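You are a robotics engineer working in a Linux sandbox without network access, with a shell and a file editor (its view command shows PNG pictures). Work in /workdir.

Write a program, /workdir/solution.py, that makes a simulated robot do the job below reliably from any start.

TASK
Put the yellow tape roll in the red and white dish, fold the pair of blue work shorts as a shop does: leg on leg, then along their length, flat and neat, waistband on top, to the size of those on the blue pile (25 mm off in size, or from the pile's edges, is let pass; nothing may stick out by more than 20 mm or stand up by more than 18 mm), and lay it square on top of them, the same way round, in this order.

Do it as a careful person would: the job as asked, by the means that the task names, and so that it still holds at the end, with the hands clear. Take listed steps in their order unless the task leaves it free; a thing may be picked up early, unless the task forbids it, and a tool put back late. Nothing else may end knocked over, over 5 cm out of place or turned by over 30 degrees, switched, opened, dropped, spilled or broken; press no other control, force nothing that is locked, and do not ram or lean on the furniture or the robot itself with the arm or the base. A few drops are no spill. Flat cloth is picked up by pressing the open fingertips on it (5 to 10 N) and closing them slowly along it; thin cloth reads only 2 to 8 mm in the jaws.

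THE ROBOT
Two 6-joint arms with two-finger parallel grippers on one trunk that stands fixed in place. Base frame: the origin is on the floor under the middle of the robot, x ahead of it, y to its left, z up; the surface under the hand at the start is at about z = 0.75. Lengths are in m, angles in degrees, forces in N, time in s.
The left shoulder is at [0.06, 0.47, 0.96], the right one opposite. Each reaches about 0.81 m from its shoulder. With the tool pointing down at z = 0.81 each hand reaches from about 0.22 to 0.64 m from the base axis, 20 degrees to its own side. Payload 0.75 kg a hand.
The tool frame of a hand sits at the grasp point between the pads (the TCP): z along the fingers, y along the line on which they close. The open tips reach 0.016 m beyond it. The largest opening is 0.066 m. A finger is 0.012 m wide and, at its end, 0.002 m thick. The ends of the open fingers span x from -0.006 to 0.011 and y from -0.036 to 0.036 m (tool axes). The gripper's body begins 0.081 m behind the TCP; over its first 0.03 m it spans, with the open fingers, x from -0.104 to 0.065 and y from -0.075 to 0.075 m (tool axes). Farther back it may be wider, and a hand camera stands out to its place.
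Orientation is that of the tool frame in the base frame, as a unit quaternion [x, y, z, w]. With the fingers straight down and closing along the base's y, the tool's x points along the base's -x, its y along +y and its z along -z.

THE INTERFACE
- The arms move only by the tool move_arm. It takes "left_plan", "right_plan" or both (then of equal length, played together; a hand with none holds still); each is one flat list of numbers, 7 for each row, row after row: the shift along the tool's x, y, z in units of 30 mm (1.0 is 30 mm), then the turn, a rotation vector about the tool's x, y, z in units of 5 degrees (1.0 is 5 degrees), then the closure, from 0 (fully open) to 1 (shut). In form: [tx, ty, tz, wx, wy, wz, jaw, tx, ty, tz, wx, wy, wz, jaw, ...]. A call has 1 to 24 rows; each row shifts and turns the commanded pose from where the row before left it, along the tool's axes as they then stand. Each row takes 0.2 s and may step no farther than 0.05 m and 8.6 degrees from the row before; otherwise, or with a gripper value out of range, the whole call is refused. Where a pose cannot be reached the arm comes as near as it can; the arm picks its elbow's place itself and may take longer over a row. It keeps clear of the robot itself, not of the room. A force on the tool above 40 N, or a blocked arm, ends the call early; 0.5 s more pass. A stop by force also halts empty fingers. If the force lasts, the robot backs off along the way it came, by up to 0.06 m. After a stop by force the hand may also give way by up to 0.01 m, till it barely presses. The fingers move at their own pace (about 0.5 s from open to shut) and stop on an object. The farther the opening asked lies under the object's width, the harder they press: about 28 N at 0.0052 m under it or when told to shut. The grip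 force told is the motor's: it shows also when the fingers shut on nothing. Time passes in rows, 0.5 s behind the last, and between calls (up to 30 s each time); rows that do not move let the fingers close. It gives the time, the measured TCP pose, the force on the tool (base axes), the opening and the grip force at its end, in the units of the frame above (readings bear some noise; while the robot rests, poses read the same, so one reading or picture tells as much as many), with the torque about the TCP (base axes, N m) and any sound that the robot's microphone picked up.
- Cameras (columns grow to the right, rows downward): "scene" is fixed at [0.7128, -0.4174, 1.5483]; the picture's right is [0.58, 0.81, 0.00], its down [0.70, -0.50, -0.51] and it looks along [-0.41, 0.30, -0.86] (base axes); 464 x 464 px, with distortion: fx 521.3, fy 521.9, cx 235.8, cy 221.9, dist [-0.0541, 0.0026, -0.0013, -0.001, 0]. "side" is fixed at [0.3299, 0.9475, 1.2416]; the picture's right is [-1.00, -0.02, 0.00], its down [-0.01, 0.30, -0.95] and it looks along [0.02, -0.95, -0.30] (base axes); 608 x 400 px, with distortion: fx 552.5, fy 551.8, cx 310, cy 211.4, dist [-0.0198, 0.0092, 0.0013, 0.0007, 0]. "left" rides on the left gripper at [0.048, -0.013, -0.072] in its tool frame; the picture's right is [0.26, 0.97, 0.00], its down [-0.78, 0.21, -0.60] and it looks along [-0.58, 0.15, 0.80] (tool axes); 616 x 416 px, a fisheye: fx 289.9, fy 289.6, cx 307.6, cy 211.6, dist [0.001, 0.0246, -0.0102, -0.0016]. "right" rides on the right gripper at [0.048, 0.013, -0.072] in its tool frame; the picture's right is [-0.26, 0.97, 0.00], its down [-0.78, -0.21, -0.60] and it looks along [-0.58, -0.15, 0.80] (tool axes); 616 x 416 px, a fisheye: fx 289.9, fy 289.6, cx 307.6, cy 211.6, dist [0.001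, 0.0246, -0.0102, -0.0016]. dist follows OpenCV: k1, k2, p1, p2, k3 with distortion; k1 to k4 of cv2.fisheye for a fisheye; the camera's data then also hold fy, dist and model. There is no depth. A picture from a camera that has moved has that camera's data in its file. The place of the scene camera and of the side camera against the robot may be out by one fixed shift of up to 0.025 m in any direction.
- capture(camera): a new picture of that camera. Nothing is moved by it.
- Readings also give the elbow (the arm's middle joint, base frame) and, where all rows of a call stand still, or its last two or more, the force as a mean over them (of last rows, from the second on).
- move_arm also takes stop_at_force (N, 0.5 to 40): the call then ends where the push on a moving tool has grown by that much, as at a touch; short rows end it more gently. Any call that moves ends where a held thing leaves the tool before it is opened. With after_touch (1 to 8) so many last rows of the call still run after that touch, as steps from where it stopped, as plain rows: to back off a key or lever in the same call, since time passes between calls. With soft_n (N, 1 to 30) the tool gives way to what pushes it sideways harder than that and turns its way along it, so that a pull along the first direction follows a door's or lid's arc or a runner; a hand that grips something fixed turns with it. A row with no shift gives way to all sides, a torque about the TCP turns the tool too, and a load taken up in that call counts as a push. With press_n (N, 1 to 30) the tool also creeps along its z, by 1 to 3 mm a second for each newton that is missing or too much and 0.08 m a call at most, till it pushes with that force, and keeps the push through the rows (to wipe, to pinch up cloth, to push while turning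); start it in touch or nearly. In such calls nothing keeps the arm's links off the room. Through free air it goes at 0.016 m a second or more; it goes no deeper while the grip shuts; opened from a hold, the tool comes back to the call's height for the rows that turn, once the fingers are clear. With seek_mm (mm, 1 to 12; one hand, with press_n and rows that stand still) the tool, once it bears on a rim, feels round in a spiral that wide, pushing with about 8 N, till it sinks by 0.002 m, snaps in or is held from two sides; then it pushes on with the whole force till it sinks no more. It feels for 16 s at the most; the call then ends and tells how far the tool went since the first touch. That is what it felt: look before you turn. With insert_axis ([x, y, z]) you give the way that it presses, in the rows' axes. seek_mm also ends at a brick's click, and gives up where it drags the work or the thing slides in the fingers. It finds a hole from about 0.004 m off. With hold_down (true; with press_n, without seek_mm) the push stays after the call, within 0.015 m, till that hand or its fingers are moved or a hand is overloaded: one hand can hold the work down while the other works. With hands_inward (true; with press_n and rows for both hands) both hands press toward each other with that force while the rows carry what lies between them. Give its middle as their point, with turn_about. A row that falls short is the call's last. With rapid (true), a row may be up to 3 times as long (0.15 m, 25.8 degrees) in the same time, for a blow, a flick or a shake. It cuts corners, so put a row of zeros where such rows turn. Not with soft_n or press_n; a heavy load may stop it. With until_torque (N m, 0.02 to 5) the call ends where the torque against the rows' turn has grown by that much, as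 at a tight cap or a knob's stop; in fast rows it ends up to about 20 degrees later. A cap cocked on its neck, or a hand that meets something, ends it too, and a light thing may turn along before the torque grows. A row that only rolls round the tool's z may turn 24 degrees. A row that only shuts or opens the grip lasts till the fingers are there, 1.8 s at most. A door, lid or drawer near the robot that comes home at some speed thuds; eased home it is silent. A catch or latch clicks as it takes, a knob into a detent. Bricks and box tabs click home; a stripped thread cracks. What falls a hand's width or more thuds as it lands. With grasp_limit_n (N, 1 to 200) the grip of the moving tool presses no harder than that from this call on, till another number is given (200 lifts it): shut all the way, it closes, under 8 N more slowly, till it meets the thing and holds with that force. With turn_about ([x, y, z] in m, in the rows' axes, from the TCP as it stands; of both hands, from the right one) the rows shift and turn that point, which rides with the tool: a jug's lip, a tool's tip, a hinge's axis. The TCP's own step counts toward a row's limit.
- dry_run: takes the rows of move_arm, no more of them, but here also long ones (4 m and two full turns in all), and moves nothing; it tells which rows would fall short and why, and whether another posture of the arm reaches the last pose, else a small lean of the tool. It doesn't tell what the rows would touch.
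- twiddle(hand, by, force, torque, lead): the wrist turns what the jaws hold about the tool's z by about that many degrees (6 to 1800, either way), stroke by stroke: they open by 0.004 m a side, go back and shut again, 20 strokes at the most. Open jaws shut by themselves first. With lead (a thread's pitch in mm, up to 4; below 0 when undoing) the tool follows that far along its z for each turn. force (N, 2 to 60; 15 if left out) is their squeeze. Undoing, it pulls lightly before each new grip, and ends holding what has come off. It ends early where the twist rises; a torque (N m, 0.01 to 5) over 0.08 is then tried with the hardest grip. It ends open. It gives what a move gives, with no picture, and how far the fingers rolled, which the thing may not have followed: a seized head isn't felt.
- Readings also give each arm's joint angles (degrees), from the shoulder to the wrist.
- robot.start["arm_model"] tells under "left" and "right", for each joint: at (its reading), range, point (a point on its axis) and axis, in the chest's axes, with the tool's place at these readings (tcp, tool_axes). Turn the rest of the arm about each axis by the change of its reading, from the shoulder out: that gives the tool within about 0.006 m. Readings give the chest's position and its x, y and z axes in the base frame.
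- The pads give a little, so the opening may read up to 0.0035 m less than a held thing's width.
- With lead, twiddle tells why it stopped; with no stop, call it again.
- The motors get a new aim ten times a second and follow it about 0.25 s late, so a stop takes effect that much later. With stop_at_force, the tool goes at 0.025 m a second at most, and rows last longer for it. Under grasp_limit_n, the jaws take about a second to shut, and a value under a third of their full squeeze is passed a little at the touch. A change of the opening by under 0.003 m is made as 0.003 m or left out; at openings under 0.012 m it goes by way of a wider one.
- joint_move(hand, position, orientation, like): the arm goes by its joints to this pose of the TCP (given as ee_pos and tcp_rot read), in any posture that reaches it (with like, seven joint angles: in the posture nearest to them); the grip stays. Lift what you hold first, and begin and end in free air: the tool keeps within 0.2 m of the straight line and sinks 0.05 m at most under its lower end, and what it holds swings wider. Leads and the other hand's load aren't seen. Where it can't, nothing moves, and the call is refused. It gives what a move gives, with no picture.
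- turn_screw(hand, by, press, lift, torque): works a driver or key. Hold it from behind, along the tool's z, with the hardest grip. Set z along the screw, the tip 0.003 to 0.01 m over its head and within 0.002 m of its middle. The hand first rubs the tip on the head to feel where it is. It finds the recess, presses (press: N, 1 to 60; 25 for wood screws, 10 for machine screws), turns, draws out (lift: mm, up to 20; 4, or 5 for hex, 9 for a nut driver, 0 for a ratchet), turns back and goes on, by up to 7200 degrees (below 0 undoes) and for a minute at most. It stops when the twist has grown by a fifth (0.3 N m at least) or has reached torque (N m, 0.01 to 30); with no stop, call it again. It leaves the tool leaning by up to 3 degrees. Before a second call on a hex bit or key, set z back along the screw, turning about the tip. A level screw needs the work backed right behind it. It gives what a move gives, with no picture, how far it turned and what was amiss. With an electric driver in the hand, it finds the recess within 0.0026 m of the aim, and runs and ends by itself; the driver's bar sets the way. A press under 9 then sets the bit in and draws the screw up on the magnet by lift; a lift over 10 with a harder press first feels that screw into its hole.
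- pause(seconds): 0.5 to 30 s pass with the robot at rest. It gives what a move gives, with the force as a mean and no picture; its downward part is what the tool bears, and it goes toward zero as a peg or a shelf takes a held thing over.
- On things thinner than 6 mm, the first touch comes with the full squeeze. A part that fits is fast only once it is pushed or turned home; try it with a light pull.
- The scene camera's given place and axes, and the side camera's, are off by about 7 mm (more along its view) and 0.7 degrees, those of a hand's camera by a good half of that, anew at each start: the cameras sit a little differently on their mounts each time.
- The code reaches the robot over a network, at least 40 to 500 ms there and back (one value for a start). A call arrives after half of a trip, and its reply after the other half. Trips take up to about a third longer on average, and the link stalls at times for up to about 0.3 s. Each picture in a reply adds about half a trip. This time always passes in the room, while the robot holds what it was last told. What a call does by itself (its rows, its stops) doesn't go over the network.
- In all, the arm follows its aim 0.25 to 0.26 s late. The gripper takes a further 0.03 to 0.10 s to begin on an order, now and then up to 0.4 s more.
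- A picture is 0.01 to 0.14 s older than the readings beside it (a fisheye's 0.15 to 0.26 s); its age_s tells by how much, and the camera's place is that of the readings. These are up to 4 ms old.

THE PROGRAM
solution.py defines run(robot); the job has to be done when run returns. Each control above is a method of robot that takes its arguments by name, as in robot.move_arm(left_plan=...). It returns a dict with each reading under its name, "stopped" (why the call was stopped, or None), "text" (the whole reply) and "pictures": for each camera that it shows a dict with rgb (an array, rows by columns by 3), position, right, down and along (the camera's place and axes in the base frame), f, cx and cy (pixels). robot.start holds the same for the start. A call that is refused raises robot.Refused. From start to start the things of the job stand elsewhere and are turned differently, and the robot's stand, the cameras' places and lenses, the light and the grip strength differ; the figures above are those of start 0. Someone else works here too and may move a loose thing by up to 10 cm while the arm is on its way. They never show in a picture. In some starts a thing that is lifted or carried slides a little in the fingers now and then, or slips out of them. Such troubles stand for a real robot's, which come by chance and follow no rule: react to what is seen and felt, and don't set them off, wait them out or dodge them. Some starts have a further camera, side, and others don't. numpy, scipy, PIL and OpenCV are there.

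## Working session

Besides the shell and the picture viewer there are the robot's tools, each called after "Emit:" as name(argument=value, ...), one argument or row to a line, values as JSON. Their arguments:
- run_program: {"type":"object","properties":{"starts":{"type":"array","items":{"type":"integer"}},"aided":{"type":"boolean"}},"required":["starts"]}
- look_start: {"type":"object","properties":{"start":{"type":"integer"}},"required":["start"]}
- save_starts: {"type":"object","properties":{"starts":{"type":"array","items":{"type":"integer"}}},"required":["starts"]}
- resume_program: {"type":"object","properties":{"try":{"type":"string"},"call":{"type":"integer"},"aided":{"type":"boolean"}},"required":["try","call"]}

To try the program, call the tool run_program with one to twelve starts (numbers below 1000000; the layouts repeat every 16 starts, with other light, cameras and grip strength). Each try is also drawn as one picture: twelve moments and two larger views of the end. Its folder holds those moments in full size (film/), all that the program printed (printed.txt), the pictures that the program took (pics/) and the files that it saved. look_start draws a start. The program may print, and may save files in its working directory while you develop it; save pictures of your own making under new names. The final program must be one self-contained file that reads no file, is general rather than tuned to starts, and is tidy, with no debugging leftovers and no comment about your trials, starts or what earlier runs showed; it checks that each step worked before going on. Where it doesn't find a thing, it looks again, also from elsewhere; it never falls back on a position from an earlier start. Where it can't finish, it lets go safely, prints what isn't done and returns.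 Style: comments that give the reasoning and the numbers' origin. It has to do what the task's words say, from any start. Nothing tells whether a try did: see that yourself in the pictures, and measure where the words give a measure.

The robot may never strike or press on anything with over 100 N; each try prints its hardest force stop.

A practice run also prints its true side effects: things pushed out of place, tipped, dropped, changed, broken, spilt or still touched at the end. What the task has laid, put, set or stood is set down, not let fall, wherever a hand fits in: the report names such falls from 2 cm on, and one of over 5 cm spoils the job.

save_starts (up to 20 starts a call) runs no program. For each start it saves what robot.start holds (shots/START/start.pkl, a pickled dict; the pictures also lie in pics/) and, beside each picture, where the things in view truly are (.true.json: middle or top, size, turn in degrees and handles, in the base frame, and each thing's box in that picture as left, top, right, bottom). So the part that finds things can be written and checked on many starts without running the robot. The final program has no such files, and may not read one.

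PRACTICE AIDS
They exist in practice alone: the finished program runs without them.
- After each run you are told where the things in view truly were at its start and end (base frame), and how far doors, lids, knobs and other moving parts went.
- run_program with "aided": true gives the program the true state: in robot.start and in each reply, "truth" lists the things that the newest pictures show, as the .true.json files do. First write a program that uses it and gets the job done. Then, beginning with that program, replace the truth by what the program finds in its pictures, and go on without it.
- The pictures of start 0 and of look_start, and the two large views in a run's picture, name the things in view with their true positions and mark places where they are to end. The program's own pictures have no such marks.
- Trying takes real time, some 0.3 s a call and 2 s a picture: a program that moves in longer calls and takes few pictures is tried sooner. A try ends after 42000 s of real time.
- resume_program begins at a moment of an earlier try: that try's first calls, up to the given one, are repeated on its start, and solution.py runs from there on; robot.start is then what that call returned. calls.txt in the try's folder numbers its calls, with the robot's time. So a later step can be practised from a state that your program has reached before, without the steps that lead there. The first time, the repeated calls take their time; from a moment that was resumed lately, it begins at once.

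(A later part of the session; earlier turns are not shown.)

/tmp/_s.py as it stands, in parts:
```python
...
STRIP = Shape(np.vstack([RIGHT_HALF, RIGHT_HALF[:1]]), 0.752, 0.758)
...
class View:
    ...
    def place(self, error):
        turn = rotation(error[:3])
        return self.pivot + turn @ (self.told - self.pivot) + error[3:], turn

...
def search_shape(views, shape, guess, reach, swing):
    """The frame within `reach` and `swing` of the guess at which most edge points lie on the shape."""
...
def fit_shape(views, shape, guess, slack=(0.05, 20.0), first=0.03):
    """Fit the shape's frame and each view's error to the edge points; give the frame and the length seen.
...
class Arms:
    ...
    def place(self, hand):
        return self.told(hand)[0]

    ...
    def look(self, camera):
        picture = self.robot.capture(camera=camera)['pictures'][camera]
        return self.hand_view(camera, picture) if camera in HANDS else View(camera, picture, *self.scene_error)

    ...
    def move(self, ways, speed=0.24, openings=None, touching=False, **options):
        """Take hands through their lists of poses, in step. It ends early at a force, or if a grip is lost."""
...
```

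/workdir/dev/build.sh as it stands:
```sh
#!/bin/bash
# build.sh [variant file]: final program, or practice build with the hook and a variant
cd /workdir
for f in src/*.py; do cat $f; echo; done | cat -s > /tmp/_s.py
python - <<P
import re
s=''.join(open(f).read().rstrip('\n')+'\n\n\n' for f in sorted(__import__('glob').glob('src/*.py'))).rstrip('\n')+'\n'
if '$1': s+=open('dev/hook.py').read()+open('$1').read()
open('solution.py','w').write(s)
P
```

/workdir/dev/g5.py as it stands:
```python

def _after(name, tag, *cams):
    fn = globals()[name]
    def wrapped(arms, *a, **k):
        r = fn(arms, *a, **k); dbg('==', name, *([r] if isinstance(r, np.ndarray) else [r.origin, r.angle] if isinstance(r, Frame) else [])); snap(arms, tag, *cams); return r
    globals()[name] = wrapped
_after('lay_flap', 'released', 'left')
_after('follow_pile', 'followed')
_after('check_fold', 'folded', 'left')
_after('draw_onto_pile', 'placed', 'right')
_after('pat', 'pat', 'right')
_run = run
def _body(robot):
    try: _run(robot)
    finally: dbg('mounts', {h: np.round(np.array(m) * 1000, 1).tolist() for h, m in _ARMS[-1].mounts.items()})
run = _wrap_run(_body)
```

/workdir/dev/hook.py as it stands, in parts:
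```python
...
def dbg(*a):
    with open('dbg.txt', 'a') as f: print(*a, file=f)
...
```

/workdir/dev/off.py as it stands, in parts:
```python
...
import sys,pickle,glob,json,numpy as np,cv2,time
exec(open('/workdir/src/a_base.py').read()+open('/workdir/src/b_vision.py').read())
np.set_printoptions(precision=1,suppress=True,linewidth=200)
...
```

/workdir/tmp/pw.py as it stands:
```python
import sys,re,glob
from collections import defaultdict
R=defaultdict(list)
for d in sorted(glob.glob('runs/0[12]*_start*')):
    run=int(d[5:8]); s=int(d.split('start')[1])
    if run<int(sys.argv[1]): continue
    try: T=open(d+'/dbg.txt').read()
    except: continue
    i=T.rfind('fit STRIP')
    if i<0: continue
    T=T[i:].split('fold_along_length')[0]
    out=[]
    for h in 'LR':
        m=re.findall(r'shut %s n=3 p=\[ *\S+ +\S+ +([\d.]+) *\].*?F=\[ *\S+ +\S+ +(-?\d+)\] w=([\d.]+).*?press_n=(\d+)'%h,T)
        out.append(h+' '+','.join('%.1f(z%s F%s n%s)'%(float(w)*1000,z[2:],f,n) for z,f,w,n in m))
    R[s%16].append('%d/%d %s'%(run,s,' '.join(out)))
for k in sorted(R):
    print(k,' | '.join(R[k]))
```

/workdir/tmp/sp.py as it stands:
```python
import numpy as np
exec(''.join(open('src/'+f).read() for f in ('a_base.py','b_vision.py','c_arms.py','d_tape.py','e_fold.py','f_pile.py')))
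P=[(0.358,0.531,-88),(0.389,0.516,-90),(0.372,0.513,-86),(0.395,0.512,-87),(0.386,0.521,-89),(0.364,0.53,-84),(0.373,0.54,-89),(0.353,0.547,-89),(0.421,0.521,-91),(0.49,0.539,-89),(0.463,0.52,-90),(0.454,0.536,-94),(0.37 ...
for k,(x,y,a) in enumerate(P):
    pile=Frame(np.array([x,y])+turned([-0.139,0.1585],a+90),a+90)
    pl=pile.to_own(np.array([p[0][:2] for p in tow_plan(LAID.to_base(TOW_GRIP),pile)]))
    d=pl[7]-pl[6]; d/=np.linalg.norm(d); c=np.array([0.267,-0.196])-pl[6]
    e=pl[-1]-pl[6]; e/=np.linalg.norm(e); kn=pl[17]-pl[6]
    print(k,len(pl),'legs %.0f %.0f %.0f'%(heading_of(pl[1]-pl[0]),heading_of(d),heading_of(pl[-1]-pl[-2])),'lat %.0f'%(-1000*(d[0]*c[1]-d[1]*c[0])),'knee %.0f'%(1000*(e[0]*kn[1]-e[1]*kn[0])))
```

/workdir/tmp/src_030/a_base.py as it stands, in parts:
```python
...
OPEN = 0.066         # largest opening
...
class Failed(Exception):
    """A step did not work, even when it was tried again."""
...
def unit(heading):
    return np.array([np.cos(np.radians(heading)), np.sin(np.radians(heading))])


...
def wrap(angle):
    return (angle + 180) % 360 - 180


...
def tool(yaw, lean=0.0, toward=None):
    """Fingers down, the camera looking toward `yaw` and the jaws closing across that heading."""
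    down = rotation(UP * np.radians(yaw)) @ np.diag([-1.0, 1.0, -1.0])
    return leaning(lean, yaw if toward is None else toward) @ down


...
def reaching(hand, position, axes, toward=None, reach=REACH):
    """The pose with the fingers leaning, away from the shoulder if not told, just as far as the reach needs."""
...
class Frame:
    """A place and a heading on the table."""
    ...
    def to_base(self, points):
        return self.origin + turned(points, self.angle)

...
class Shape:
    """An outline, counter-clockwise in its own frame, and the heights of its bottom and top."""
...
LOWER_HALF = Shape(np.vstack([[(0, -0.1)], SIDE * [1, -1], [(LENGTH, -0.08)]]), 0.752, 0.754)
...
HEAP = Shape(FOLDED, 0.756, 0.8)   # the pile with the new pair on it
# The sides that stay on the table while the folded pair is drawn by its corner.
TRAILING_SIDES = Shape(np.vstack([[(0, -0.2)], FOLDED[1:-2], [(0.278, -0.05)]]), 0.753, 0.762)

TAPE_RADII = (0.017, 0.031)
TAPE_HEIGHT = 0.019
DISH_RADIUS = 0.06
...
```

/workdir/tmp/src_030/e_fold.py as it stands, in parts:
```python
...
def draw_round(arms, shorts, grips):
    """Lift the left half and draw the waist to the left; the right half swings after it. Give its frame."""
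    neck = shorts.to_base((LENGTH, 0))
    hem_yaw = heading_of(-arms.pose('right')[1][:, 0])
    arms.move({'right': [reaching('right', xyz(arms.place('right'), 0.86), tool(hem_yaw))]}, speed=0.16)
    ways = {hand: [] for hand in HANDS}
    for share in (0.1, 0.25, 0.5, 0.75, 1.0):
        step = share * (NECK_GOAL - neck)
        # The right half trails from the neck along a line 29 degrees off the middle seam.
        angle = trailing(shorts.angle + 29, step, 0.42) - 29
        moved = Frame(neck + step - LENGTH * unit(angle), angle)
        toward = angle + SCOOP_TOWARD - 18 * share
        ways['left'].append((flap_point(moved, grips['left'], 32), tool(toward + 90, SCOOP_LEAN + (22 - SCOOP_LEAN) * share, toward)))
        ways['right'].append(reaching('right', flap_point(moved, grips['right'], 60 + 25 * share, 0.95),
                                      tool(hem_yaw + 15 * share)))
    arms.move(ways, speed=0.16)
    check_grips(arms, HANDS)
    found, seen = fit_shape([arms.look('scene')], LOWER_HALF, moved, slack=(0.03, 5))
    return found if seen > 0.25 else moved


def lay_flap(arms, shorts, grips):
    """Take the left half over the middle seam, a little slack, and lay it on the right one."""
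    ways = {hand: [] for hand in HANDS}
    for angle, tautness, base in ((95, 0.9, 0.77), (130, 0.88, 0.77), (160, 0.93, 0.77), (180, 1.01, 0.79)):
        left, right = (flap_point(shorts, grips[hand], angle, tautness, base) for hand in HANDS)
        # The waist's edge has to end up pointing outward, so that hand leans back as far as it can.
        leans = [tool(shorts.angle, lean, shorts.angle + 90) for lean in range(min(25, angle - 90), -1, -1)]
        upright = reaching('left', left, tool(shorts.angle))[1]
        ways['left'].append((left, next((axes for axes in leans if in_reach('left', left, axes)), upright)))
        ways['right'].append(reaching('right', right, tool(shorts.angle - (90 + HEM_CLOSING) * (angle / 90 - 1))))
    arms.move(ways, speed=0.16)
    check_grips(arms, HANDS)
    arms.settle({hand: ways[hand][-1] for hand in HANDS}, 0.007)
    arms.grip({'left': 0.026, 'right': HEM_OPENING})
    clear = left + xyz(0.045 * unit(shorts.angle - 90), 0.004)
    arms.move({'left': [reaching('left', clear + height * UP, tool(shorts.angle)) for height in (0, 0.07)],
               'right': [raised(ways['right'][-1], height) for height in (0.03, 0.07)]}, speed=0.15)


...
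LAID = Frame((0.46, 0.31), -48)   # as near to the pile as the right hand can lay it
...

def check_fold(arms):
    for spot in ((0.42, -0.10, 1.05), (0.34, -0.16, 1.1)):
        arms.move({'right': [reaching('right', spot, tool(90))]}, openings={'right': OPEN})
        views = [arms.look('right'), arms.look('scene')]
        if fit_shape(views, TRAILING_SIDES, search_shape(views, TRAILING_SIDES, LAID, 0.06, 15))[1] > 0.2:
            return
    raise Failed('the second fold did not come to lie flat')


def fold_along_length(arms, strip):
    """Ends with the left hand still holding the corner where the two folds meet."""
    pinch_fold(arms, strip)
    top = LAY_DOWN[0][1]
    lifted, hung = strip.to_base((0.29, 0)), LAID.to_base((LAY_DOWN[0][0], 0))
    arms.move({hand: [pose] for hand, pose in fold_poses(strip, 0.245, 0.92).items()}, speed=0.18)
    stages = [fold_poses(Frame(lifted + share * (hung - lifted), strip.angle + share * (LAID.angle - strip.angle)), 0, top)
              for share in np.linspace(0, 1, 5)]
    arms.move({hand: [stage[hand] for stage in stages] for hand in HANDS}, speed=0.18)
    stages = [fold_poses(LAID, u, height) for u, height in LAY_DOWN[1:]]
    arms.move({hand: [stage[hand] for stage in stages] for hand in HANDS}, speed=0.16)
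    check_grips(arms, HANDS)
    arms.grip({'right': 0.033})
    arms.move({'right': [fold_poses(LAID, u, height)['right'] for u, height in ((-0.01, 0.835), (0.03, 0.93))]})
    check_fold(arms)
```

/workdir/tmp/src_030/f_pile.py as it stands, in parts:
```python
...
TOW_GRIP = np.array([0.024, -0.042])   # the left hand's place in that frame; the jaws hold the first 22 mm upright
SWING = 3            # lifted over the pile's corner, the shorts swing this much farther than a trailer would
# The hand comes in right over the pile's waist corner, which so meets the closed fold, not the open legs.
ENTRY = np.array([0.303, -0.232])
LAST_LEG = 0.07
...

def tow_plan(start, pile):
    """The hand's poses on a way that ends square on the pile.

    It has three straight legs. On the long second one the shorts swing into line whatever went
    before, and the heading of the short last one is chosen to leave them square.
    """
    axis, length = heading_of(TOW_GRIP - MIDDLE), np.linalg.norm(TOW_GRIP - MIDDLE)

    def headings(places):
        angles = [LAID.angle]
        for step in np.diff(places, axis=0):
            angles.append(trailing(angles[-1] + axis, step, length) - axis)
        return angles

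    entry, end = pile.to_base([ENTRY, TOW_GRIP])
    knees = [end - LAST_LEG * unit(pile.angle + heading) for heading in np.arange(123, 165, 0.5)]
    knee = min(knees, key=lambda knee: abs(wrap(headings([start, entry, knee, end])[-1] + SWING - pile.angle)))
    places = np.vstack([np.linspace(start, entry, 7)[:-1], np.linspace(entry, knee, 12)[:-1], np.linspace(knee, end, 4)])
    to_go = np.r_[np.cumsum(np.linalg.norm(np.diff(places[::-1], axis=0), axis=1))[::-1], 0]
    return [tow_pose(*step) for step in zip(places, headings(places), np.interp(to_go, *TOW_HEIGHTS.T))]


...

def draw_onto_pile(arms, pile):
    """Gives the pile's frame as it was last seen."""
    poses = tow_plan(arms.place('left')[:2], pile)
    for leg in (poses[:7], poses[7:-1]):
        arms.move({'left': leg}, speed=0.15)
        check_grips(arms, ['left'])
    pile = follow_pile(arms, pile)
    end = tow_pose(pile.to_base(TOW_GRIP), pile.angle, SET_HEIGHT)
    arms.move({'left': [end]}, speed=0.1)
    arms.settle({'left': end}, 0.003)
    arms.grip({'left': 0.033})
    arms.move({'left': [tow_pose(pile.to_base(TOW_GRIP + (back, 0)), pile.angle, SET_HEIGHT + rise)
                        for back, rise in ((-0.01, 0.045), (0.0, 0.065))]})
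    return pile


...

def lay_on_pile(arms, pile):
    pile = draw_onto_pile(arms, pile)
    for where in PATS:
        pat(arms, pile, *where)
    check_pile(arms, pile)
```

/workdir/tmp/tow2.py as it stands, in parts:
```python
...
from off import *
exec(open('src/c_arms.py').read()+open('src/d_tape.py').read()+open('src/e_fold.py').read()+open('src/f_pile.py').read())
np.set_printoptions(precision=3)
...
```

```bash
cd /workdir; python3 - <<'E'
p='src/e_fold.py'; s=open(p).read()
old=s[s.index("    found, seen = fit_shape([arms.look('scene')], LOWER_HALF"):s.index("def lay_flap")]
new='''    # The slack in the lifted half leaves the other one 10 mm and 2 degrees short of that. The right
    # arm may hide most of its outline, but any piece of it that shows improves on this reckoning.
    reckoned = Frame(moved.to_base((-0.008, 0.006)), moved.angle - 2)
    return fit_shape([arms.look('scene')], LOWER_HALF, reckoned, slack=(0.015, 2.5))[0]


'''
s=s.replace(old,new)
old=s[s.index("def check_fold(arms):"):s.index("def fold_along_length")]
new='''def check_fold(arms):
    """The waistband has to lie flat on top; give the angle by which it is askew."""
    for spot in ((0.42, -0.10, 1.05), (0.34, -0.16, 1.1)):
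        arms.move({'right': [reaching('right', spot, tool(90))]}, openings={'right': OPEN})
        views = [arms.look('right'), arms.look('scene')]
        top, seen = fit_shape(views, BAND_CORNER, search_shape(views, BAND_CORNER, LAID, 0.06, 15))
        if seen > 0.13:
            return top.angle - LAID.angle
    raise Failed('the second fold did not come to lie flat')


'''
s=s.replace(old,new)
s=s.replace('''    """Ends with the left hand still holding the corner where the two folds meet."""''','''    """Ends with the left hand still holding the corner where the two folds meet; gives the fold's skew."""''')
s=s.replace("    check_fold(arms)\n","    return check_fold(arms)\n")
open(p,'w').write(s)

p='src/a_base.py'; s=open(p).read()
old=s[s.index("# The sides that stay on the table"):s.index("\nTAPE_RADII")]
new='''# Where the waistband meets the middle fold; that stays on the table while the other end is held.
BAND_CORNER = Shape([(0.278, -0.17), (0.278, 0), (0.14, 0)], 0.753, 0.762)
'''
s=s.replace(old,new); open(p,'w').write(s)

p='src/f_pile.py'; s=open(p).read()
s=s.replace("SWING = 3            # lifted over the pile's corner, the shorts swing this much farther than a trailer would\n",
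"SWING = 1.8          # lifted over the pile's corner, the shorts swing this much farther than a trailer would\n")
s=s.replace("def tow_plan(start, pile):","def tow_plan(start, pile, skew):")
old=s[s.index("    knees = "):s.index("    places = np.vstack")]
new='''    # A skew fold turns the top half alone, which is half of the shorts.
    square = pile.angle - SWING - skew / 2
    knees = [end - LAST_LEG * unit(pile.angle + heading) for heading in np.arange(105, 165, 0.5)]
    knee = min(knees, key=lambda knee: abs(wrap(headings([start, entry, knee, end])[-1] - square)))
'''
s=s.replace(old,new)
s=s.replace("def draw_onto_pile(arms, pile):","def draw_onto_pile(arms, pile, skew):").replace("tow_plan(arms.place('left')[:2], pile)","tow_plan(arms.place('left')[:2], pile, skew)")
s=s.replace("def lay_on_pile(arms, pile):\n    pile = draw_onto_pile(arms, pile)","def lay_on_pile(arms, pile, skew):\n    pile = draw_onto_pile(arms, pile, skew)")
open(p,'w').write(s)
p='src/g_run.py'; s=open(p).read()
s=s.replace("        fold_along_length(arms, strip)","        skew = fold_along_length(arms, strip)").replace("lay_on_pile(arms, pile)","lay_on_pile(arms, pile, skew)")
open(p,'w').write(s)
E
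sed -i 's/tow_plan(LAID.to_base(TOW_GRIP),pile)/tow_plan(LAID.to_base(TOW_GRIP),pile,float(__import__("sys").argv[1]))/' tmp/sp.py; for k in -4 4 10; do echo skew $k; python3 tmp/sp.py $k | awk 'NR==1||NR==4||NR==5||NR==8||NR==10||NR==15'; done; grep -n "TRAILING" src/*.py dev/*.py
```

```text
skew -4
0 21 legs 66 148 137 lat 11 knee 11
3 21 legs 54 146 144 lat 10 knee 2
4 21 legs 59 147 141 lat 11 knee 6
7 21 legs 70 149 134 lat 12 knee 14
9 21 legs 43 143 156 lat 7 knee -12
14 21 legs 38 142 161 lat 6 knee -18
skew 4
0 21 legs 66 152 119 lat 15 knee 32
3 21 legs 54 150 128 lat 13 knee 22
4 21 legs 59 151 123 lat 14 knee 27
7 21 legs 70 153 116 lat 16 knee 34
9 21 legs 43 148 139 lat 11 knee 8
14 21 legs 38 146 145 lat 10 knee 1
skew 10
0 21 legs 66 155 105 lat 17 knee 46
3 21 legs 54 153 113 lat 16 knee 37
4 21 legs 59 154 109 lat 17 knee 42
7 21 legs 70 155 105 lat 17 knee 46
9 21 legs 43 151 126 lat 14 knee 24
14 21 legs 38 149 133 lat 12 knee 16
```

```bash
cd /workdir; sed -i "s/runs\/0\[12\]\*_start\*/runs\/0*_start*/" tmp/pw.py; python3 tmp/pw.py 30; sed -n 186,196p runs/030_start115/dbg.txt | cut -c1-230;  python3 tmp/fin.py 30 | grep "^    rel" | sed 's/.*placed/placed/; s/pat //g' | cut -c1-150
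```

```text
0 30/96 L 9.7(z773 F12 n8) R 10.4(z773 F14 n8)
3 30/115 L 21.3(z775 F4 n8) R 21.3(z782 F4 n8) | 30/99 L 10.1(z775 F11 n8) R 8.8(z782 F12 n8)
4 30/100 L 8.8(z772 F13 n8) R 7.2(z777 F13 n8),7.6(z776 F13 n10)
5 30/85 L 8.7(z772 F11 n8),7.2(z772 F13 n10) R 9.1(z777 F12 n8)
7 30/103 L 6.8(z768 F12 n8) R 7.7(z772 F12 n8)
12 30/108 L 8.9(z771 F12 n8) R 10.1(z772 F12 n8) | 30/124 L 6.7(z77 F12 n8) R 7.8(z771 F11 n8)
13 30/109 L 8.2(z771 F13 n8) R 3.5(z769 F9 n8),12.5(z769 F13 n10)
14 30/110 L 11.8(z774 F10 n8) R 6.4(z765 F10 n8)
15 30/111 L 11.2(z772 F13 n8) R 8.3(z776 F11 n8) | 30/95 L 7.8(z773 F13 n8) R 8.7(z777 F13 n8)
127 t=185.0(5899) pat:1158 grip L n=2 p=[0.278 0.529 0.806] d=[2 0 3] F=[ 2  0 15] w=0.0599 g=0  
128 t=186.6(5936) pat:1159 move L n=2 p=[0.27  0.528 0.865] d=[-6 -1  2] F=[-1 -2 -7] w=0.0605 g=0  
== pat
129 cap right pat corners [[0.415, 0.349, 0.77], [0.45, 0.348, 0.785], [0.547, 0.488, 0.786], [0.533, 0.485, 0.797]] top 0.807 neck [0.522, 0.674, 0.802] ext [[0.45, 0.348, 0.785], [0.524, 0.672, 0.792], [0.255, 0.656, 0.799], [0.
130 t=188.1(5941) pat:1156 move L n=2 p=[0.281 0.437 0.866] d=[1 2 4] F=[-6  0  3] w=0.0605 g=0  
131 t=190.4(5982) pat:1157 move L n=6 p=[0.286 0.433 0.805] d=[ 6 -2  3] F=[-6  1 14] w=0.0595 g=0  STOP stopped in row 6 (left hand): the force on the tool passed its limit a
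132 t=191.5(6022) pat:1158 grip L n=2 p=[0.286 0.432 0.805] d=[0 0 0] F=[-7  0 14] w=0.0595 g=0  
133 t=192.6(6052) pat:1159 move L n=2 p=[0.279 0.434 0.857] d=[-1  0 -5] F=[-1 -1 -7] w=0.0595 g=0  
== pat
134 cap right pat corners [[0.415, 0.349, 0.77], [0.45, 0.348, 0.785], [0.547, 0.488, 0.786], [0.534, 0.485, 0.797]] top 0.807 neck [0.522, 0.674, 0.802] ext [[0.45, 0.348, 0.785], [0.524, 0.672, 0.793], [0.255, 0.656, 0.799], [0.
135 t=193.9(6057) pat:1156 move L n=1 p=[0.279 0.435 0.862] d=[1 0 0] F=[ 0  1 -6] w=0.0275 g=0  
placed 14/42, 15/32, 15/30, 11/30
placed 13/37, 13/25, 15/24, 14/24, 13/24, 8/24, 7/21
placed 13/40, 13/34, 13/33, 13/29, 14/29, 12/30
placed 23/29, 23/24, 23/25, 24/25, 19/25, 19/22
placed 16/41, 16/34, 16/33, 17/28, 17/29, 12/28, 11/28
placed 18/36, 18/26, 19/26, 19/25, 17/25
placed 19/43, 20/29, 21/28, 21/26, 20/25, 13/26
placed 14/36, 14/28, 15/28, 15/27, 14/27, 13/24
placed 20/34, 21/26, 23/25, 22/25, 20/25, 19/26, 16/26, 15/24
placed 17/37, 17/29, 17/25, 18/25, 15/25, 14/25
placed 15/37, 16/26, 15/26, 15/25, 16/25, 13/25, 12/23
placed 12/35, 12/26, 13/26, 13/25, 12/25, 10/24, 10/23
```

```bash
cd /workdir; cat > tmp/pw2.py <<'E'
import sys,re,glob
for d in sorted(glob.glob('runs/0*_start*')):
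    run=int(d[5:8]); s=int(d.split('start')[1])
    if run<int(sys.argv[1]): continue
    try: T=open(d+'/dbg.txt').read()
    except: continue
    i=T.rfind('fit STRIP')
    if i<0: continue
    T=T[i:].split('check_fold')[0]; out=[]
    for h in 'LR':
        m=re.findall(r'(pinch|clamp|lift|fold_along_length):\d+ \w+ %s n=.*? w=([\d.]+) g=(\d+)'%h,T)
        out.append(h+' '+' '.join('%s%.1f'%(k[0],float(w)*1000) for k,w,g in m if float(w)<0.03))
    print('%d/%3d lay %2d'%(run,s,s%16),' | '.join(out))
E
python3 tmp/pw2.py 29
```

```text
29/ 79 lay 15 L p11.6 c11.6 l11.3 f11.3 f7.5 f7.2 | R p8.7 c8.1 l7.5 f7.5 f6.4 f6.4
29/ 80 lay  0 L p7.2 c7.2 l7.2 f7.2 f6.4 f6.4 | R p8.0 c8.0 l8.0 f8.0 f6.4 f6.4
29/ 82 lay  2 L p7.7 c7.7 l7.6 f7.6 f6.7 f6.3 | R p10.6 c10.6 l8.8 f8.6 f6.5 f6.5
29/ 83 lay  3 L p10.0 c9.2 l7.0 f7.0 f5.9 f5.6 | R p10.4 c10.4 l10.0 f10.0 f5.6 f5.6
29/ 84 lay  4 L p8.0 c7.8 l7.4 f7.4 f6.8 f6.3 | R p6.8 c6.8 l6.1 f6.3 f5.3 f5.3
29/ 87 lay  7 L p13.3 c13.3 l6.8 f6.8 f6.5 f6.1 | R p7.8 c7.8 l7.1 f7.1 f6.5 f6.5
29/ 90 lay 10 L p7.7 c7.7 l7.0 f7.0 f7.0 f6.7 | R p8.6 c8.0 l7.0 f6.7 f5.8 f5.8
29/ 91 lay 11 L p7.3 c7.3 l7.3 f7.3 f6.3 f6.3 | R p7.9 c7.9 l7.9 f7.9 f6.3 f6.3
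29/ 92 lay 12 L p7.5 c6.5 l6.5 f6.5 f6.1 f6.1 | R p7.5 c7.5 l7.1 f7.1 f6.5 f6.1
29/ 93 lay 13 L p7.1 c7.1 l6.9 f6.9 f6.4 f6.2 | R p9.0 c8.6 l8.1 f8.1 f6.5 f6.5
29/ 94 lay 14 L p2.3 c2.3 l2.3 p5.8 c5.8 l5.5 p9.9 c9.9 l8.1 f7.8 f6.4 f6.1 | R p6.1 c6.1 l6.1 f6.1 f5.5 f5.5
29/ 97 lay  1 L p6.5 c6.5 l6.5 f6.5 f6.1 f6.1 | R p7.2 c7.2 l7.2 f7.2 f6.1 f6.1
30/100 lay  4 L p8.8 c8.8 l8.0 f8.0 f7.2 f7.2 | R p7.2 c6.8 l3.6 p7.6 c7.6 l7.2 f7.2 f6.4 f6.4
30/103 lay  7 L p6.8 c6.8 l6.6 f6.6 f6.1 f6.0 | R p7.7 c7.7 l7.5 f7.5 f6.5 f6.5
30/108 lay 12 L p8.9 c8.9 l8.5 f8.5 f7.4 f7.3 | R p10.1 c10.1 l8.3 f8.2 f6.7 f6.7
30/109 lay 13 L p8.2 c8.2 l8.2 f8.2 f7.0 f6.2 | R p3.5 c3.5 l3.1 p12.5 c12.5 l7.4 f7.4 f6.2 f6.2
30/110 lay 14 L p11.8 c11.8 l11.2 f9.6 f4.2 f4.2 | R p6.4 c6.4 l6.1 f6.1 f5.1 f5.1
30/111 lay 15 L p11.2 c10.9 l6.5 f6.5 f6.0 f6.0 | R p8.3 c8.1 l7.8 f7.8 f6.5 f6.5
30/115 lay  3 L p21.3 p7.7 c7.7 l7.7 f7.7 f6.7 f6.4 | R p21.3 p8.0 c8.0 l7.3 f7.3 f5.9 f5.9
30/124 lay 12 L p6.7 c6.7 l6.5 f6.7 f6.1 f5.9 | R p7.8 c7.8 l7.8 f7.6 f6.3 f6.3
30/ 85 lay  5 L p8.7 c8.7 l3.0 p7.2 c7.2 l6.8 f6.8 f6.5 f6.1 | R p9.1 c9.1 l7.2 f7.2 f5.7 f5.7
30/ 95 lay 15 L p7.8 c7.8 l7.3 f7.3 f6.7 f6.2 | R p8.7 c8.4 l7.6 f7.6 f6.2 f6.2
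30/ 96 lay  0 L p9.7 c9.7 l8.6 f8.6 f6.8 f6.5 | R p10.4 c10.4 l10.4 f10.1 f5.8 f5.8
30/ 99 lay  3 L p10.1 c10.1 l9.7 f9.7 f9.2 f9.2 | R p8.8 c8.8 l8.0 f8.0 f6.2 f6.2
```

```bash
cd /workdir; dev/build.sh; timeout 550 python3 dev/mock.py 0 7 9 2>&1 | grep -v " hands " | tail -6 | cut -c1-200; dev/build.sh dev/g5.py; rm -rf tmp/src_031; cp -r src tmp/src_031
```

```text
7 179s; Not done: laying them square on the pile. Reason: cloth shows beyond the edges of the pile.
9 180s; 
touch:664 left platform starts [0, 7, 9] e.g. [0.271 0.072 0.77 ]
touch:667 left platform starts [0, 7, 9] e.g. [0.271 0.072 0.77 ]
pinch_fold:1040 left platform starts [0, 7, 9] e.g. [0.271 0.072 0.77 ]
clamp:659 left platform starts [0, 7, 9] e.g. [0.271 0.072 0.77 ]
```

```bash
cd /workdir; grep -n -B3 -A6 "platform" dev/mock.py | cut -c1-220; grep -h "pinch:680 shut L" runs/0{29,30}_start*/dbg.txt | grep -o "p=\[[^]]*\]" | sort | head -5
```

```text
41-                if q and q[3] < 8: warn[h + ' singular'] = round(q[3])
42-                if q and abs(q[4]) > 168: warn[h + ' roll'] = round(q[4])
43-                B = p + BODY @ R.T
44:                if ((B[:, 0] < 0.185) & (B[:, 2] < 0.838)).any() or (p[0] < 0.19 and p[2] < 0.85): warn[h + ' platform'] = np.round(p, 3)
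45-                if (B[:, 2] < 0.765).any(): warn[h + ' table'] = np.round(p, 3)
46-                st_ = [f.name for f in __import__('traceback').extract_stack()]
47-                s.r[h + '_gripper_width'] = max(0.066 * (1 - row[6]), 0.013 if 'put_tape_in_dish' in st_ else 0.006); s.r[h + '_grip_force'] = 28 if row[6] > 0.95 else 0; s.r['stopped'] = None
48-                if 'set_tape_down' in st_ and row[6] < 0.9: s.tape = s.dish
49-            Bs = [s.P[h][0] + BODY @ s.P[h][1].T for h in SH]
50-            dd = np.linalg.norm(Bs[0][:, None] - Bs[1][None], axis=2).min()
p=[0.264 0.058 0.775]
p=[0.269 0.058 0.775]
p=[0.269 0.059 0.775]
p=[0.27  0.061 0.772]
p=[0.27  0.061 0.772]
```

Emit:
run_program(
  starts=[112,116,101,119,131,126,127,89,86,88,113,98],
  aided=true,
)

```text
start 112: the program ran to its end; ended at 204 s after 145 calls; force stops 0; side effects: none; picture: runs/031_start112/film.png
truly, at the start (base frame, m): yellow tape roll middle [0.468, -0.373, 0.759], turned -129.0 degrees; pocket dish top [0.302, -0.403, 0.758], turned -93.0 degrees; pair of blue work shorts middle [0.461, 0.02, 0.753], its own corners (two of the hem, then the upper outer ends) [[0.223, 0.337, 0.756], [0.223, -0.297, 0.756], [0.703, -0.178, 0.757], [0.702, 0.215, 0.761]], the middle of its top edge [0.703, 0.02, 0.752], 100% lying open; red and white dish middle [0.302, -0.403, 0.767], turned -93.0 degrees
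truly, at the end (base frame, m): yellow tape roll middle [0.295, -0.406, 0.767], turned -124.0 degrees; pocket dish top [0.302, -0.403, 0.758], turned -93.0 degrees; pair of blue work shorts middle [0.339, 0.542, 0.79], its own corners (two of the hem, then the upper outer ends) [[0.376, 0.363, 0.768], [0.416, 0.374, 0.791], [0.496, 0.487, 0.785], [0.485, 0.479, 0.796]], the middle of its top edge [0.494, 0.671, 0.802], 32% lying open; folded pair of blue work shorts middle [0.358, 0.531, 0.774], turned -88.0 degrees; folded pair of blue work shorts middle [0.352, 0.524, 0.758], turned -91.0 degrees; red and white dish middle [0.302, -0.403, 0.767], turned -93.0 degrees
The tape roll is in the dish and the shorts lie folded on the pile.

start 116: the program ran to its end; ended at 220 s after 148 calls; force stops 0; side effects: none; picture: runs/031_start116/film.png
truly, at the start (base frame, m): yellow tape roll middle [0.529, -0.353, 0.759], turned -111.0 degrees; pocket dish top [0.298, -0.395, 0.758], turned -80.0 degrees; pair of blue work shorts middle [0.461, 0.02, 0.753], its own corners (two of the hem, then the upper outer ends) [[0.223, 0.337, 0.756], [0.223, -0.297, 0.756], [0.703, -0.178, 0.757], [0.702, 0.215, 0.761]], the middle of its top edge [0.703, 0.02, 0.752], 100% lying open; red and white dish middle [0.298, -0.395, 0.767], turned -80.0 degrees
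truly, at the end (base frame, m): yellow tape roll middle [0.292, -0.395, 0.767], turned -101.0 degrees; pocket dish top [0.298, -0.395, 0.758], turned -80.0 degrees; pair of blue work shorts middle [0.358, 0.529, 0.79], its own corners (two of the hem, then the upper outer ends) [[0.387, 0.346, 0.755], [0.439, 0.37, 0.791], [0.516, 0.481, 0.785], [0.51, 0.473, 0.793]], the middle of its top edge [0.508, 0.664, 0.801], 33% lying open; folded pair of blue work shorts middle [0.386, 0.521, 0.774], turned -89.0 degrees; folded pair of blue work shorts middle [0.381, 0.515, 0.758], turned -91.0 degrees; red and white dish middle [0.298, -0.395, 0.767], turned -80.0 degrees
The tape roll is in the dish and the shorts lie folded on the pile.

start 101: the program ran to its end; ended at 210 s after 149 calls; force stops 0; side effects: none; picture: runs/031_start101/film.png
truly, at the start (base frame, m): yellow tape roll middle [0.545, -0.309, 0.759], turned -59.0 degrees; pocket dish top [0.271, -0.401, 0.758], turned -105.0 degrees; pair of blue work shorts middle [0.461, 0.02, 0.753], its own corners (two of the hem, then the upper outer ends) [[0.223, 0.337, 0.756], [0.223, -0.297, 0.756], [0.703, -0.178, 0.757], [0.702, 0.215, 0.761]], the middle of its top edge [0.703, 0.02, 0.752], 100% lying open; red and white dish middle [0.271, -0.401, 0.767], turned -105.0 degrees
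truly, at the end (base frame, m): yellow tape roll middle [0.263, -0.402, 0.767], turned -48.0 degrees; pocket dish top [0.271, -0.401, 0.758], turned -105.0 degrees; pair of blue work shorts middle [0.35, 0.539, 0.787], its own corners (two of the hem, then the upper outer ends) [[0.407, 0.351, 0.751], [0.436, 0.384, 0.764], [0.503, 0.505, 0.761], [0.503, 0.489, 0.779]], the middle of its top edge [0.488, 0.682, 0.787], 32% lying open; folded pair of blue work shorts middle [0.323, 0.554, 0.773], turned -78.0 degrees; folded pair of blue work shorts middle [0.356, 0.526, 0.758], turned -86.0 degrees
Not done: laying them square on the pile. Reason: cloth shows beyond the edges of the pile.

start 119: the program ran to its end; ended at 232 s after 147 calls; force stops 0; side effects: none; picture: runs/031_start119/film.png
truly, at the start (base frame, m): yellow tape roll middle [0.46, -0.39, 0.759], turned -86.0 degrees; pocket dish top [0.28, -0.411, 0.758], turned -102.0 degrees; pair of blue work shorts middle [0.461, 0.02, 0.753], its own corners (two of the hem, then the upper outer ends) [[0.223, 0.337, 0.756], [0.223, -0.297, 0.756], [0.703, -0.178, 0.757], [0.702, 0.215, 0.761]], the middle of its top edge [0.703, 0.02, 0.752], 100% lying open; red and white dish middle [0.28, -0.411, 0.767], turned -102.0 degrees
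truly, at the end (base frame, m): yellow tape roll middle [0.275, -0.412, 0.767], turned -82.0 degrees; pocket dish top [0.28, -0.411, 0.758], turned -102.0 degrees; pair of blue work shorts middle [0.32, 0.564, 0.79], its own corners (two of the hem, then the upper outer ends) [[0.38, 0.388, 0.789], [0.409, 0.408, 0.789], [0.467, 0.495, 0.786], [0.449, 0.488, 0.795]], the middle of its top edge [0.477, 0.675, 0.797], 31% lying open; folded pair of blue work shorts middle [0.353, 0.547, 0.774], turned -89.0 degrees; folded pair of blue work shorts middle [0.347, 0.541, 0.758], turned -92.0 degrees
The tape roll is in the dish and the shorts lie folded on the pile.

start 131: the program ran to its end; ended at 202 s after 153 calls; force stops 0; side effects: none; picture: runs/031_start131/film.png
truly, at the start (base frame, m): yellow tape roll middle [0.534, -0.314, 0.759], turned -88.0 degrees; pocket dish top [0.308, -0.374, 0.758], turned -96.0 degrees; pair of blue work shorts middle [0.461, 0.02, 0.753], its own corners (two of the hem, then the upper outer ends) [[0.223, 0.337, 0.756], [0.223, -0.297, 0.756], [0.703, -0.178, 0.757], [0.702, 0.215, 0.761]], the middle of its top edge [0.703, 0.02, 0.752], 100% lying open; red and white dish middle [0.308, -0.374, 0.767], turned -96.0 degrees
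truly, at the end (base frame, m): yellow tape roll middle [0.298, -0.374, 0.767], turned -81.0 degrees; pair of blue work shorts middle [0.4, 0.519, 0.79], its own corners (two of the hem, then the upper outer ends) [[0.452, 0.352, 0.78], [0.487, 0.363, 0.762], [0.542, 0.465, 0.751], [0.541, 0.483, 0.811]], the middle of its top edge [0.545, 0.658, 0.787], 32% lying open; folded pair of blue work shorts middle [0.395, 0.512, 0.774], turned -87.0 degrees; folded pair of blue work shorts middle [0.39, 0.506, 0.758], turned -90.0 degrees; red and white dish middle [0.308, -0.374, 0.767], turned -96.0 degrees
The tape roll is in the dish and the shorts lie folded on the pile.

start 126: the program ran to its end; ended at 219 s after 163 calls; force stops 0; side effects: none; picture: runs/031_start126/film.png
truly, at the start (base frame, m): yellow tape roll middle [0.553, -0.302, 0.759], turned -74.0 degrees; pocket dish top [0.286, -0.391, 0.758], turned -97.0 degrees; pair of blue work shorts middle [0.461, 0.02, 0.753], its own corners (two of the hem, then the upper outer ends) [[0.223, 0.337, 0.756], [0.223, -0.297, 0.756], [0.703, -0.178, 0.757], [0.702, 0.214, 0.761]], the middle of its top edge [0.703, 0.02, 0.752], 100% lying open; red and white dish middle [0.286, -0.391, 0.767], turned -97.0 degrees
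truly, at the end (base frame, m): yellow tape roll middle [0.282, -0.393, 0.767], turned -74.0 degrees; pocket dish top [0.286, -0.391, 0.758], turned -97.0 degrees; pair of blue work shorts middle [0.484, 0.529, 0.791], its own corners (two of the hem, then the upper outer ends) [[0.517, 0.369, 0.751], [0.585, 0.361, 0.755], [0.635, 0.491, 0.782], [0.602, 0.515, 0.824]], the middle of its top edge [0.596, 0.683, 0.791], 33% lying open; folded pair of blue work shorts middle [0.49, 0.53, 0.774], turned -84.0 degrees; folded pair of blue work shorts middle [0.485, 0.524, 0.758], turned -87.0 degrees; red and white dish middle [0.286, -0.391, 0.767], turned -97.0 degrees
The tape roll is in the dish and the shorts lie folded on the pile.

start 127: the program ran to its end; ended at 204 s after 161 calls; force stops 0; side effects: none; picture: runs/031_start127/film.png
truly, at the start (base frame, m): yellow tape roll middle [0.499, -0.348, 0.759], turned -62.0 degrees; pocket dish top [0.313, -0.381, 0.758], turned -99.0 degrees; pair of blue work shorts middle [0.461, 0.02, 0.753], its own corners (two of the hem, then the upper outer ends) [[0.223, 0.337, 0.756], [0.223, -0.297, 0.756], [0.703, -0.178, 0.757], [0.702, 0.214, 0.761]], the middle of its top edge [0.703, 0.02, 0.752], 100% lying open; red and white dish middle [0.313, -0.381, 0.767], turned -99.0 degrees
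truly, at the end (base frame, m): yellow tape roll middle [0.297, -0.384, 0.767], turned -60.0 degrees; pocket dish top [0.307, -0.382, 0.758], turned -100.0 degrees; pair of blue work shorts middle [0.408, 0.529, 0.79], its own corners (two of the hem, then the upper outer ends) [[0.458, 0.363, 0.771], [0.479, 0.354, 0.785], [0.578, 0.487, 0.787], [0.557, 0.468, 0.795]], the middle of its top edge [0.562, 0.66, 0.805], 33% lying open; folded pair of blue work shorts middle [0.438, 0.521, 0.774], turned -84.0 degrees; folded pair of blue work shorts middle [0.437, 0.513, 0.758], turned -88.0 degrees; red and white dish middle [0.307, -0.382, 0.767], turned -100.0 degrees
The tape roll is in the dish and the shorts lie folded on the pile.

start 89: the program ran to its end; ended at 200 s after 149 calls; force stops 0; side effects: none; picture: runs/031_start89/film.png
truly, at the start (base frame, m): yellow tape roll middle [0.459, -0.309, 0.759], turned -74.0 degrees; pocket dish top [0.3, -0.409, 0.758], turned -96.0 degrees; pair of blue work shorts middle [0.461, 0.02, 0.753], its own corners (two of the hem, then the upper outer ends) [[0.223, 0.337, 0.756], [0.223, -0.297, 0.756], [0.703, -0.178, 0.757], [0.702, 0.214, 0.761]], the middle of its top edge [0.703, 0.02, 0.752], 100% lying open; red and white dish middle [0.3, -0.409, 0.767], turned -96.0 degrees
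truly, at the end (base frame, m): yellow tape roll middle [0.291, -0.409, 0.767], turned -71.0 degrees; pocket dish top [0.3, -0.409, 0.758], turned -96.0 degrees; pair of blue work shorts middle [0.34, 0.545, 0.79], its own corners (two of the hem, then the upper outer ends) [[0.38, 0.371, 0.772], [0.413, 0.369, 0.787], [0.498, 0.48, 0.787], [0.482, 0.48, 0.798]], the middle of its top edge [0.501, 0.67, 0.799], 32% lying open; folded pair of blue work shorts middle [0.362, 0.539, 0.774], turned -89.0 degrees; folded pair of blue work shorts middle [0.356, 0.532, 0.758], turned -92.0 degrees; red and white dish middle [0.3, -0.409, 0.767], turned -96.0 degrees
The tape roll is in the dish and the shorts lie folded on the pile.

start 86: the program ran to its end; ended at 213 s after 145 calls; force stops 0; side effects: none; picture: runs/031_start86/film.png
truly, at the start (base frame, m): yellow tape roll middle [0.515, -0.305, 0.759], turned -96.0 degrees; pocket dish top [0.28, -0.403, 0.758], turned -98.0 degrees; pair of blue work shorts middle [0.461, 0.02, 0.753], its own corners (two of the hem, then the upper outer ends) [[0.223, 0.337, 0.756], [0.223, -0.297, 0.756], [0.703, -0.178, 0.757], [0.702, 0.215, 0.761]], the middle of its top edge [0.703, 0.02, 0.752], 100% lying open; red and white dish middle [0.28, -0.403, 0.767], turned -98.0 degrees
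truly, at the end (base frame, m): yellow tape roll middle [0.276, -0.412, 0.767], turned -97.0 degrees; pocket dish top [0.28, -0.403, 0.758], turned -98.0 degrees; pair of blue work shorts middle [0.345, 0.55, 0.79], its own corners (two of the hem, then the upper outer ends) [[0.406, 0.367, 0.783], [0.442, 0.385, 0.784], [0.492, 0.499, 0.786], [0.477, 0.476, 0.791]], the middle of its top edge [0.492, 0.668, 0.801], 32% lying open; folded pair of blue work shorts middle [0.372, 0.54, 0.774], turned -89.0 degrees; folded pair of blue work shorts middle [0.367, 0.534, 0.758], turned -92.0 degrees
The tape roll is in the dish and the shorts lie folded on the pile.

start 88: the program ran to its end; ended at 202 s after 146 calls; force stops 0; side effects: none; picture: runs/031_start88/film.png
truly, at the start (base frame, m): yellow tape roll middle [0.447, -0.381, 0.759], turned -121.0 degrees; pocket dish top [0.267, -0.413, 0.758], turned -102.0 degrees; pair of blue work shorts middle [0.461, 0.02, 0.753], its own corners (two of the hem, then the upper outer ends) [[0.223, 0.337, 0.756], [0.223, -0.297, 0.756], [0.703, -0.178, 0.757], [0.702, 0.215, 0.761]], the middle of its top edge [0.703, 0.02, 0.752], 100% lying open; red and white dish middle [0.267, -0.413, 0.767], turned -102.0 degrees
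truly, at the end (base frame, m): yellow tape roll middle [0.26, -0.415, 0.767], turned -118.0 degrees; pocket dish top [0.267, -0.413, 0.758], turned -102.0 degrees; pair of blue work shorts middle [0.399, 0.53, 0.79], its own corners (two of the hem, then the upper outer ends) [[0.43, 0.346, 0.776], [0.472, 0.37, 0.784], [0.56, 0.467, 0.786], [0.538, 0.451, 0.797]], the middle of its top edge [0.565, 0.642, 0.806], 33% lying open; folded pair of blue work shorts middle [0.421, 0.521, 0.774], turned -91.0 degrees; folded pair of blue work shorts middle [0.416, 0.515, 0.758], turned -94.0 degrees
The tape roll is in the dish and the shorts lie folded on the pile.

start 113: the program ran to its end; ended at 192 s after 149 calls; force stops 0; side effects: none; picture: runs/031_start113/film.png
truly, at the start (base frame, m): yellow tape roll middle [0.492, -0.317, 0.759], turned -62.0 degrees; pocket dish top [0.304, -0.387, 0.758], turned -103.0 degrees; pair of blue work shorts middle [0.461, 0.02, 0.753], its own corners (two of the hem, then the upper outer ends) [[0.223, 0.337, 0.756], [0.223, -0.297, 0.756], [0.703, -0.178, 0.757], [0.702, 0.215, 0.761]], the middle of its top edge [0.703, 0.02, 0.752], 100% lying open; red and white dish middle [0.304, -0.387, 0.767], turned -103.0 degrees
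truly, at the end (base frame, m): yellow tape roll middle [0.294, -0.39, 0.767], turned -57.0 degrees; pocket dish top [0.303, -0.387, 0.758], turned -103.0 degrees; pair of blue work shorts middle [0.368, 0.536, 0.79], its own corners (two of the hem, then the upper outer ends) [[0.426, 0.355, 0.78], [0.461, 0.384, 0.788], [0.517, 0.477, 0.785], [0.511, 0.46, 0.791]], the middle of its top edge [0.525, 0.654, 0.799], 33% lying open; folded pair of blue work shorts middle [0.389, 0.516, 0.774], turned -90.0 degrees; folded pair of blue work shorts middle [0.383, 0.51, 0.758], turned -93.0 degrees; red and white dish middle [0.303, -0.387, 0.767], turned -103.0 degrees
The tape roll is in the dish and the shorts lie folded on the pile.

start 98: the program ran to its end; ended at 199 s after 146 calls; force stops 0; side effects: none; picture: runs/031_start98/film.png
truly, at the start (base frame, m): yellow tape roll middle [0.426, -0.334, 0.759], turned -81.0 degrees; pocket dish top [0.293, -0.393, 0.758], turned -81.0 degrees; pair of blue work shorts middle [0.461, 0.02, 0.753], its own corners (two of the hem, then the upper outer ends) [[0.223, 0.337, 0.756], [0.223, -0.297, 0.756], [0.703, -0.178, 0.757], [0.702, 0.215, 0.761]], the middle of its top edge [0.703, 0.02, 0.752], 100% lying open; red and white dish middle [0.293, -0.393, 0.767], turned -81.0 degrees
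truly, at the end (base frame, m): yellow tape roll middle [0.287, -0.393, 0.767], turned -78.0 degrees; pocket dish top [0.293, -0.393, 0.758], turned -81.0 degrees; pair of blue work shorts middle [0.352, 0.526, 0.791], its own corners (two of the hem, then the upper outer ends) [[0.417, 0.369, 0.783], [0.456, 0.377, 0.783], [0.51, 0.459, 0.788], [0.492, 0.471, 0.799]], the middle of its top edge [0.503, 0.655, 0.793], 31% lying open; folded pair of blue work shorts middle [0.372, 0.513, 0.774], turned -86.0 degrees; folded pair of blue work shorts middle [0.367, 0.506, 0.758], turned -88.0 degrees; red and white dish middle [0.293, -0.393, 0.767], turned -81.0 degrees
The tape roll is in the dish and the shorts lie folded on the pile.
```

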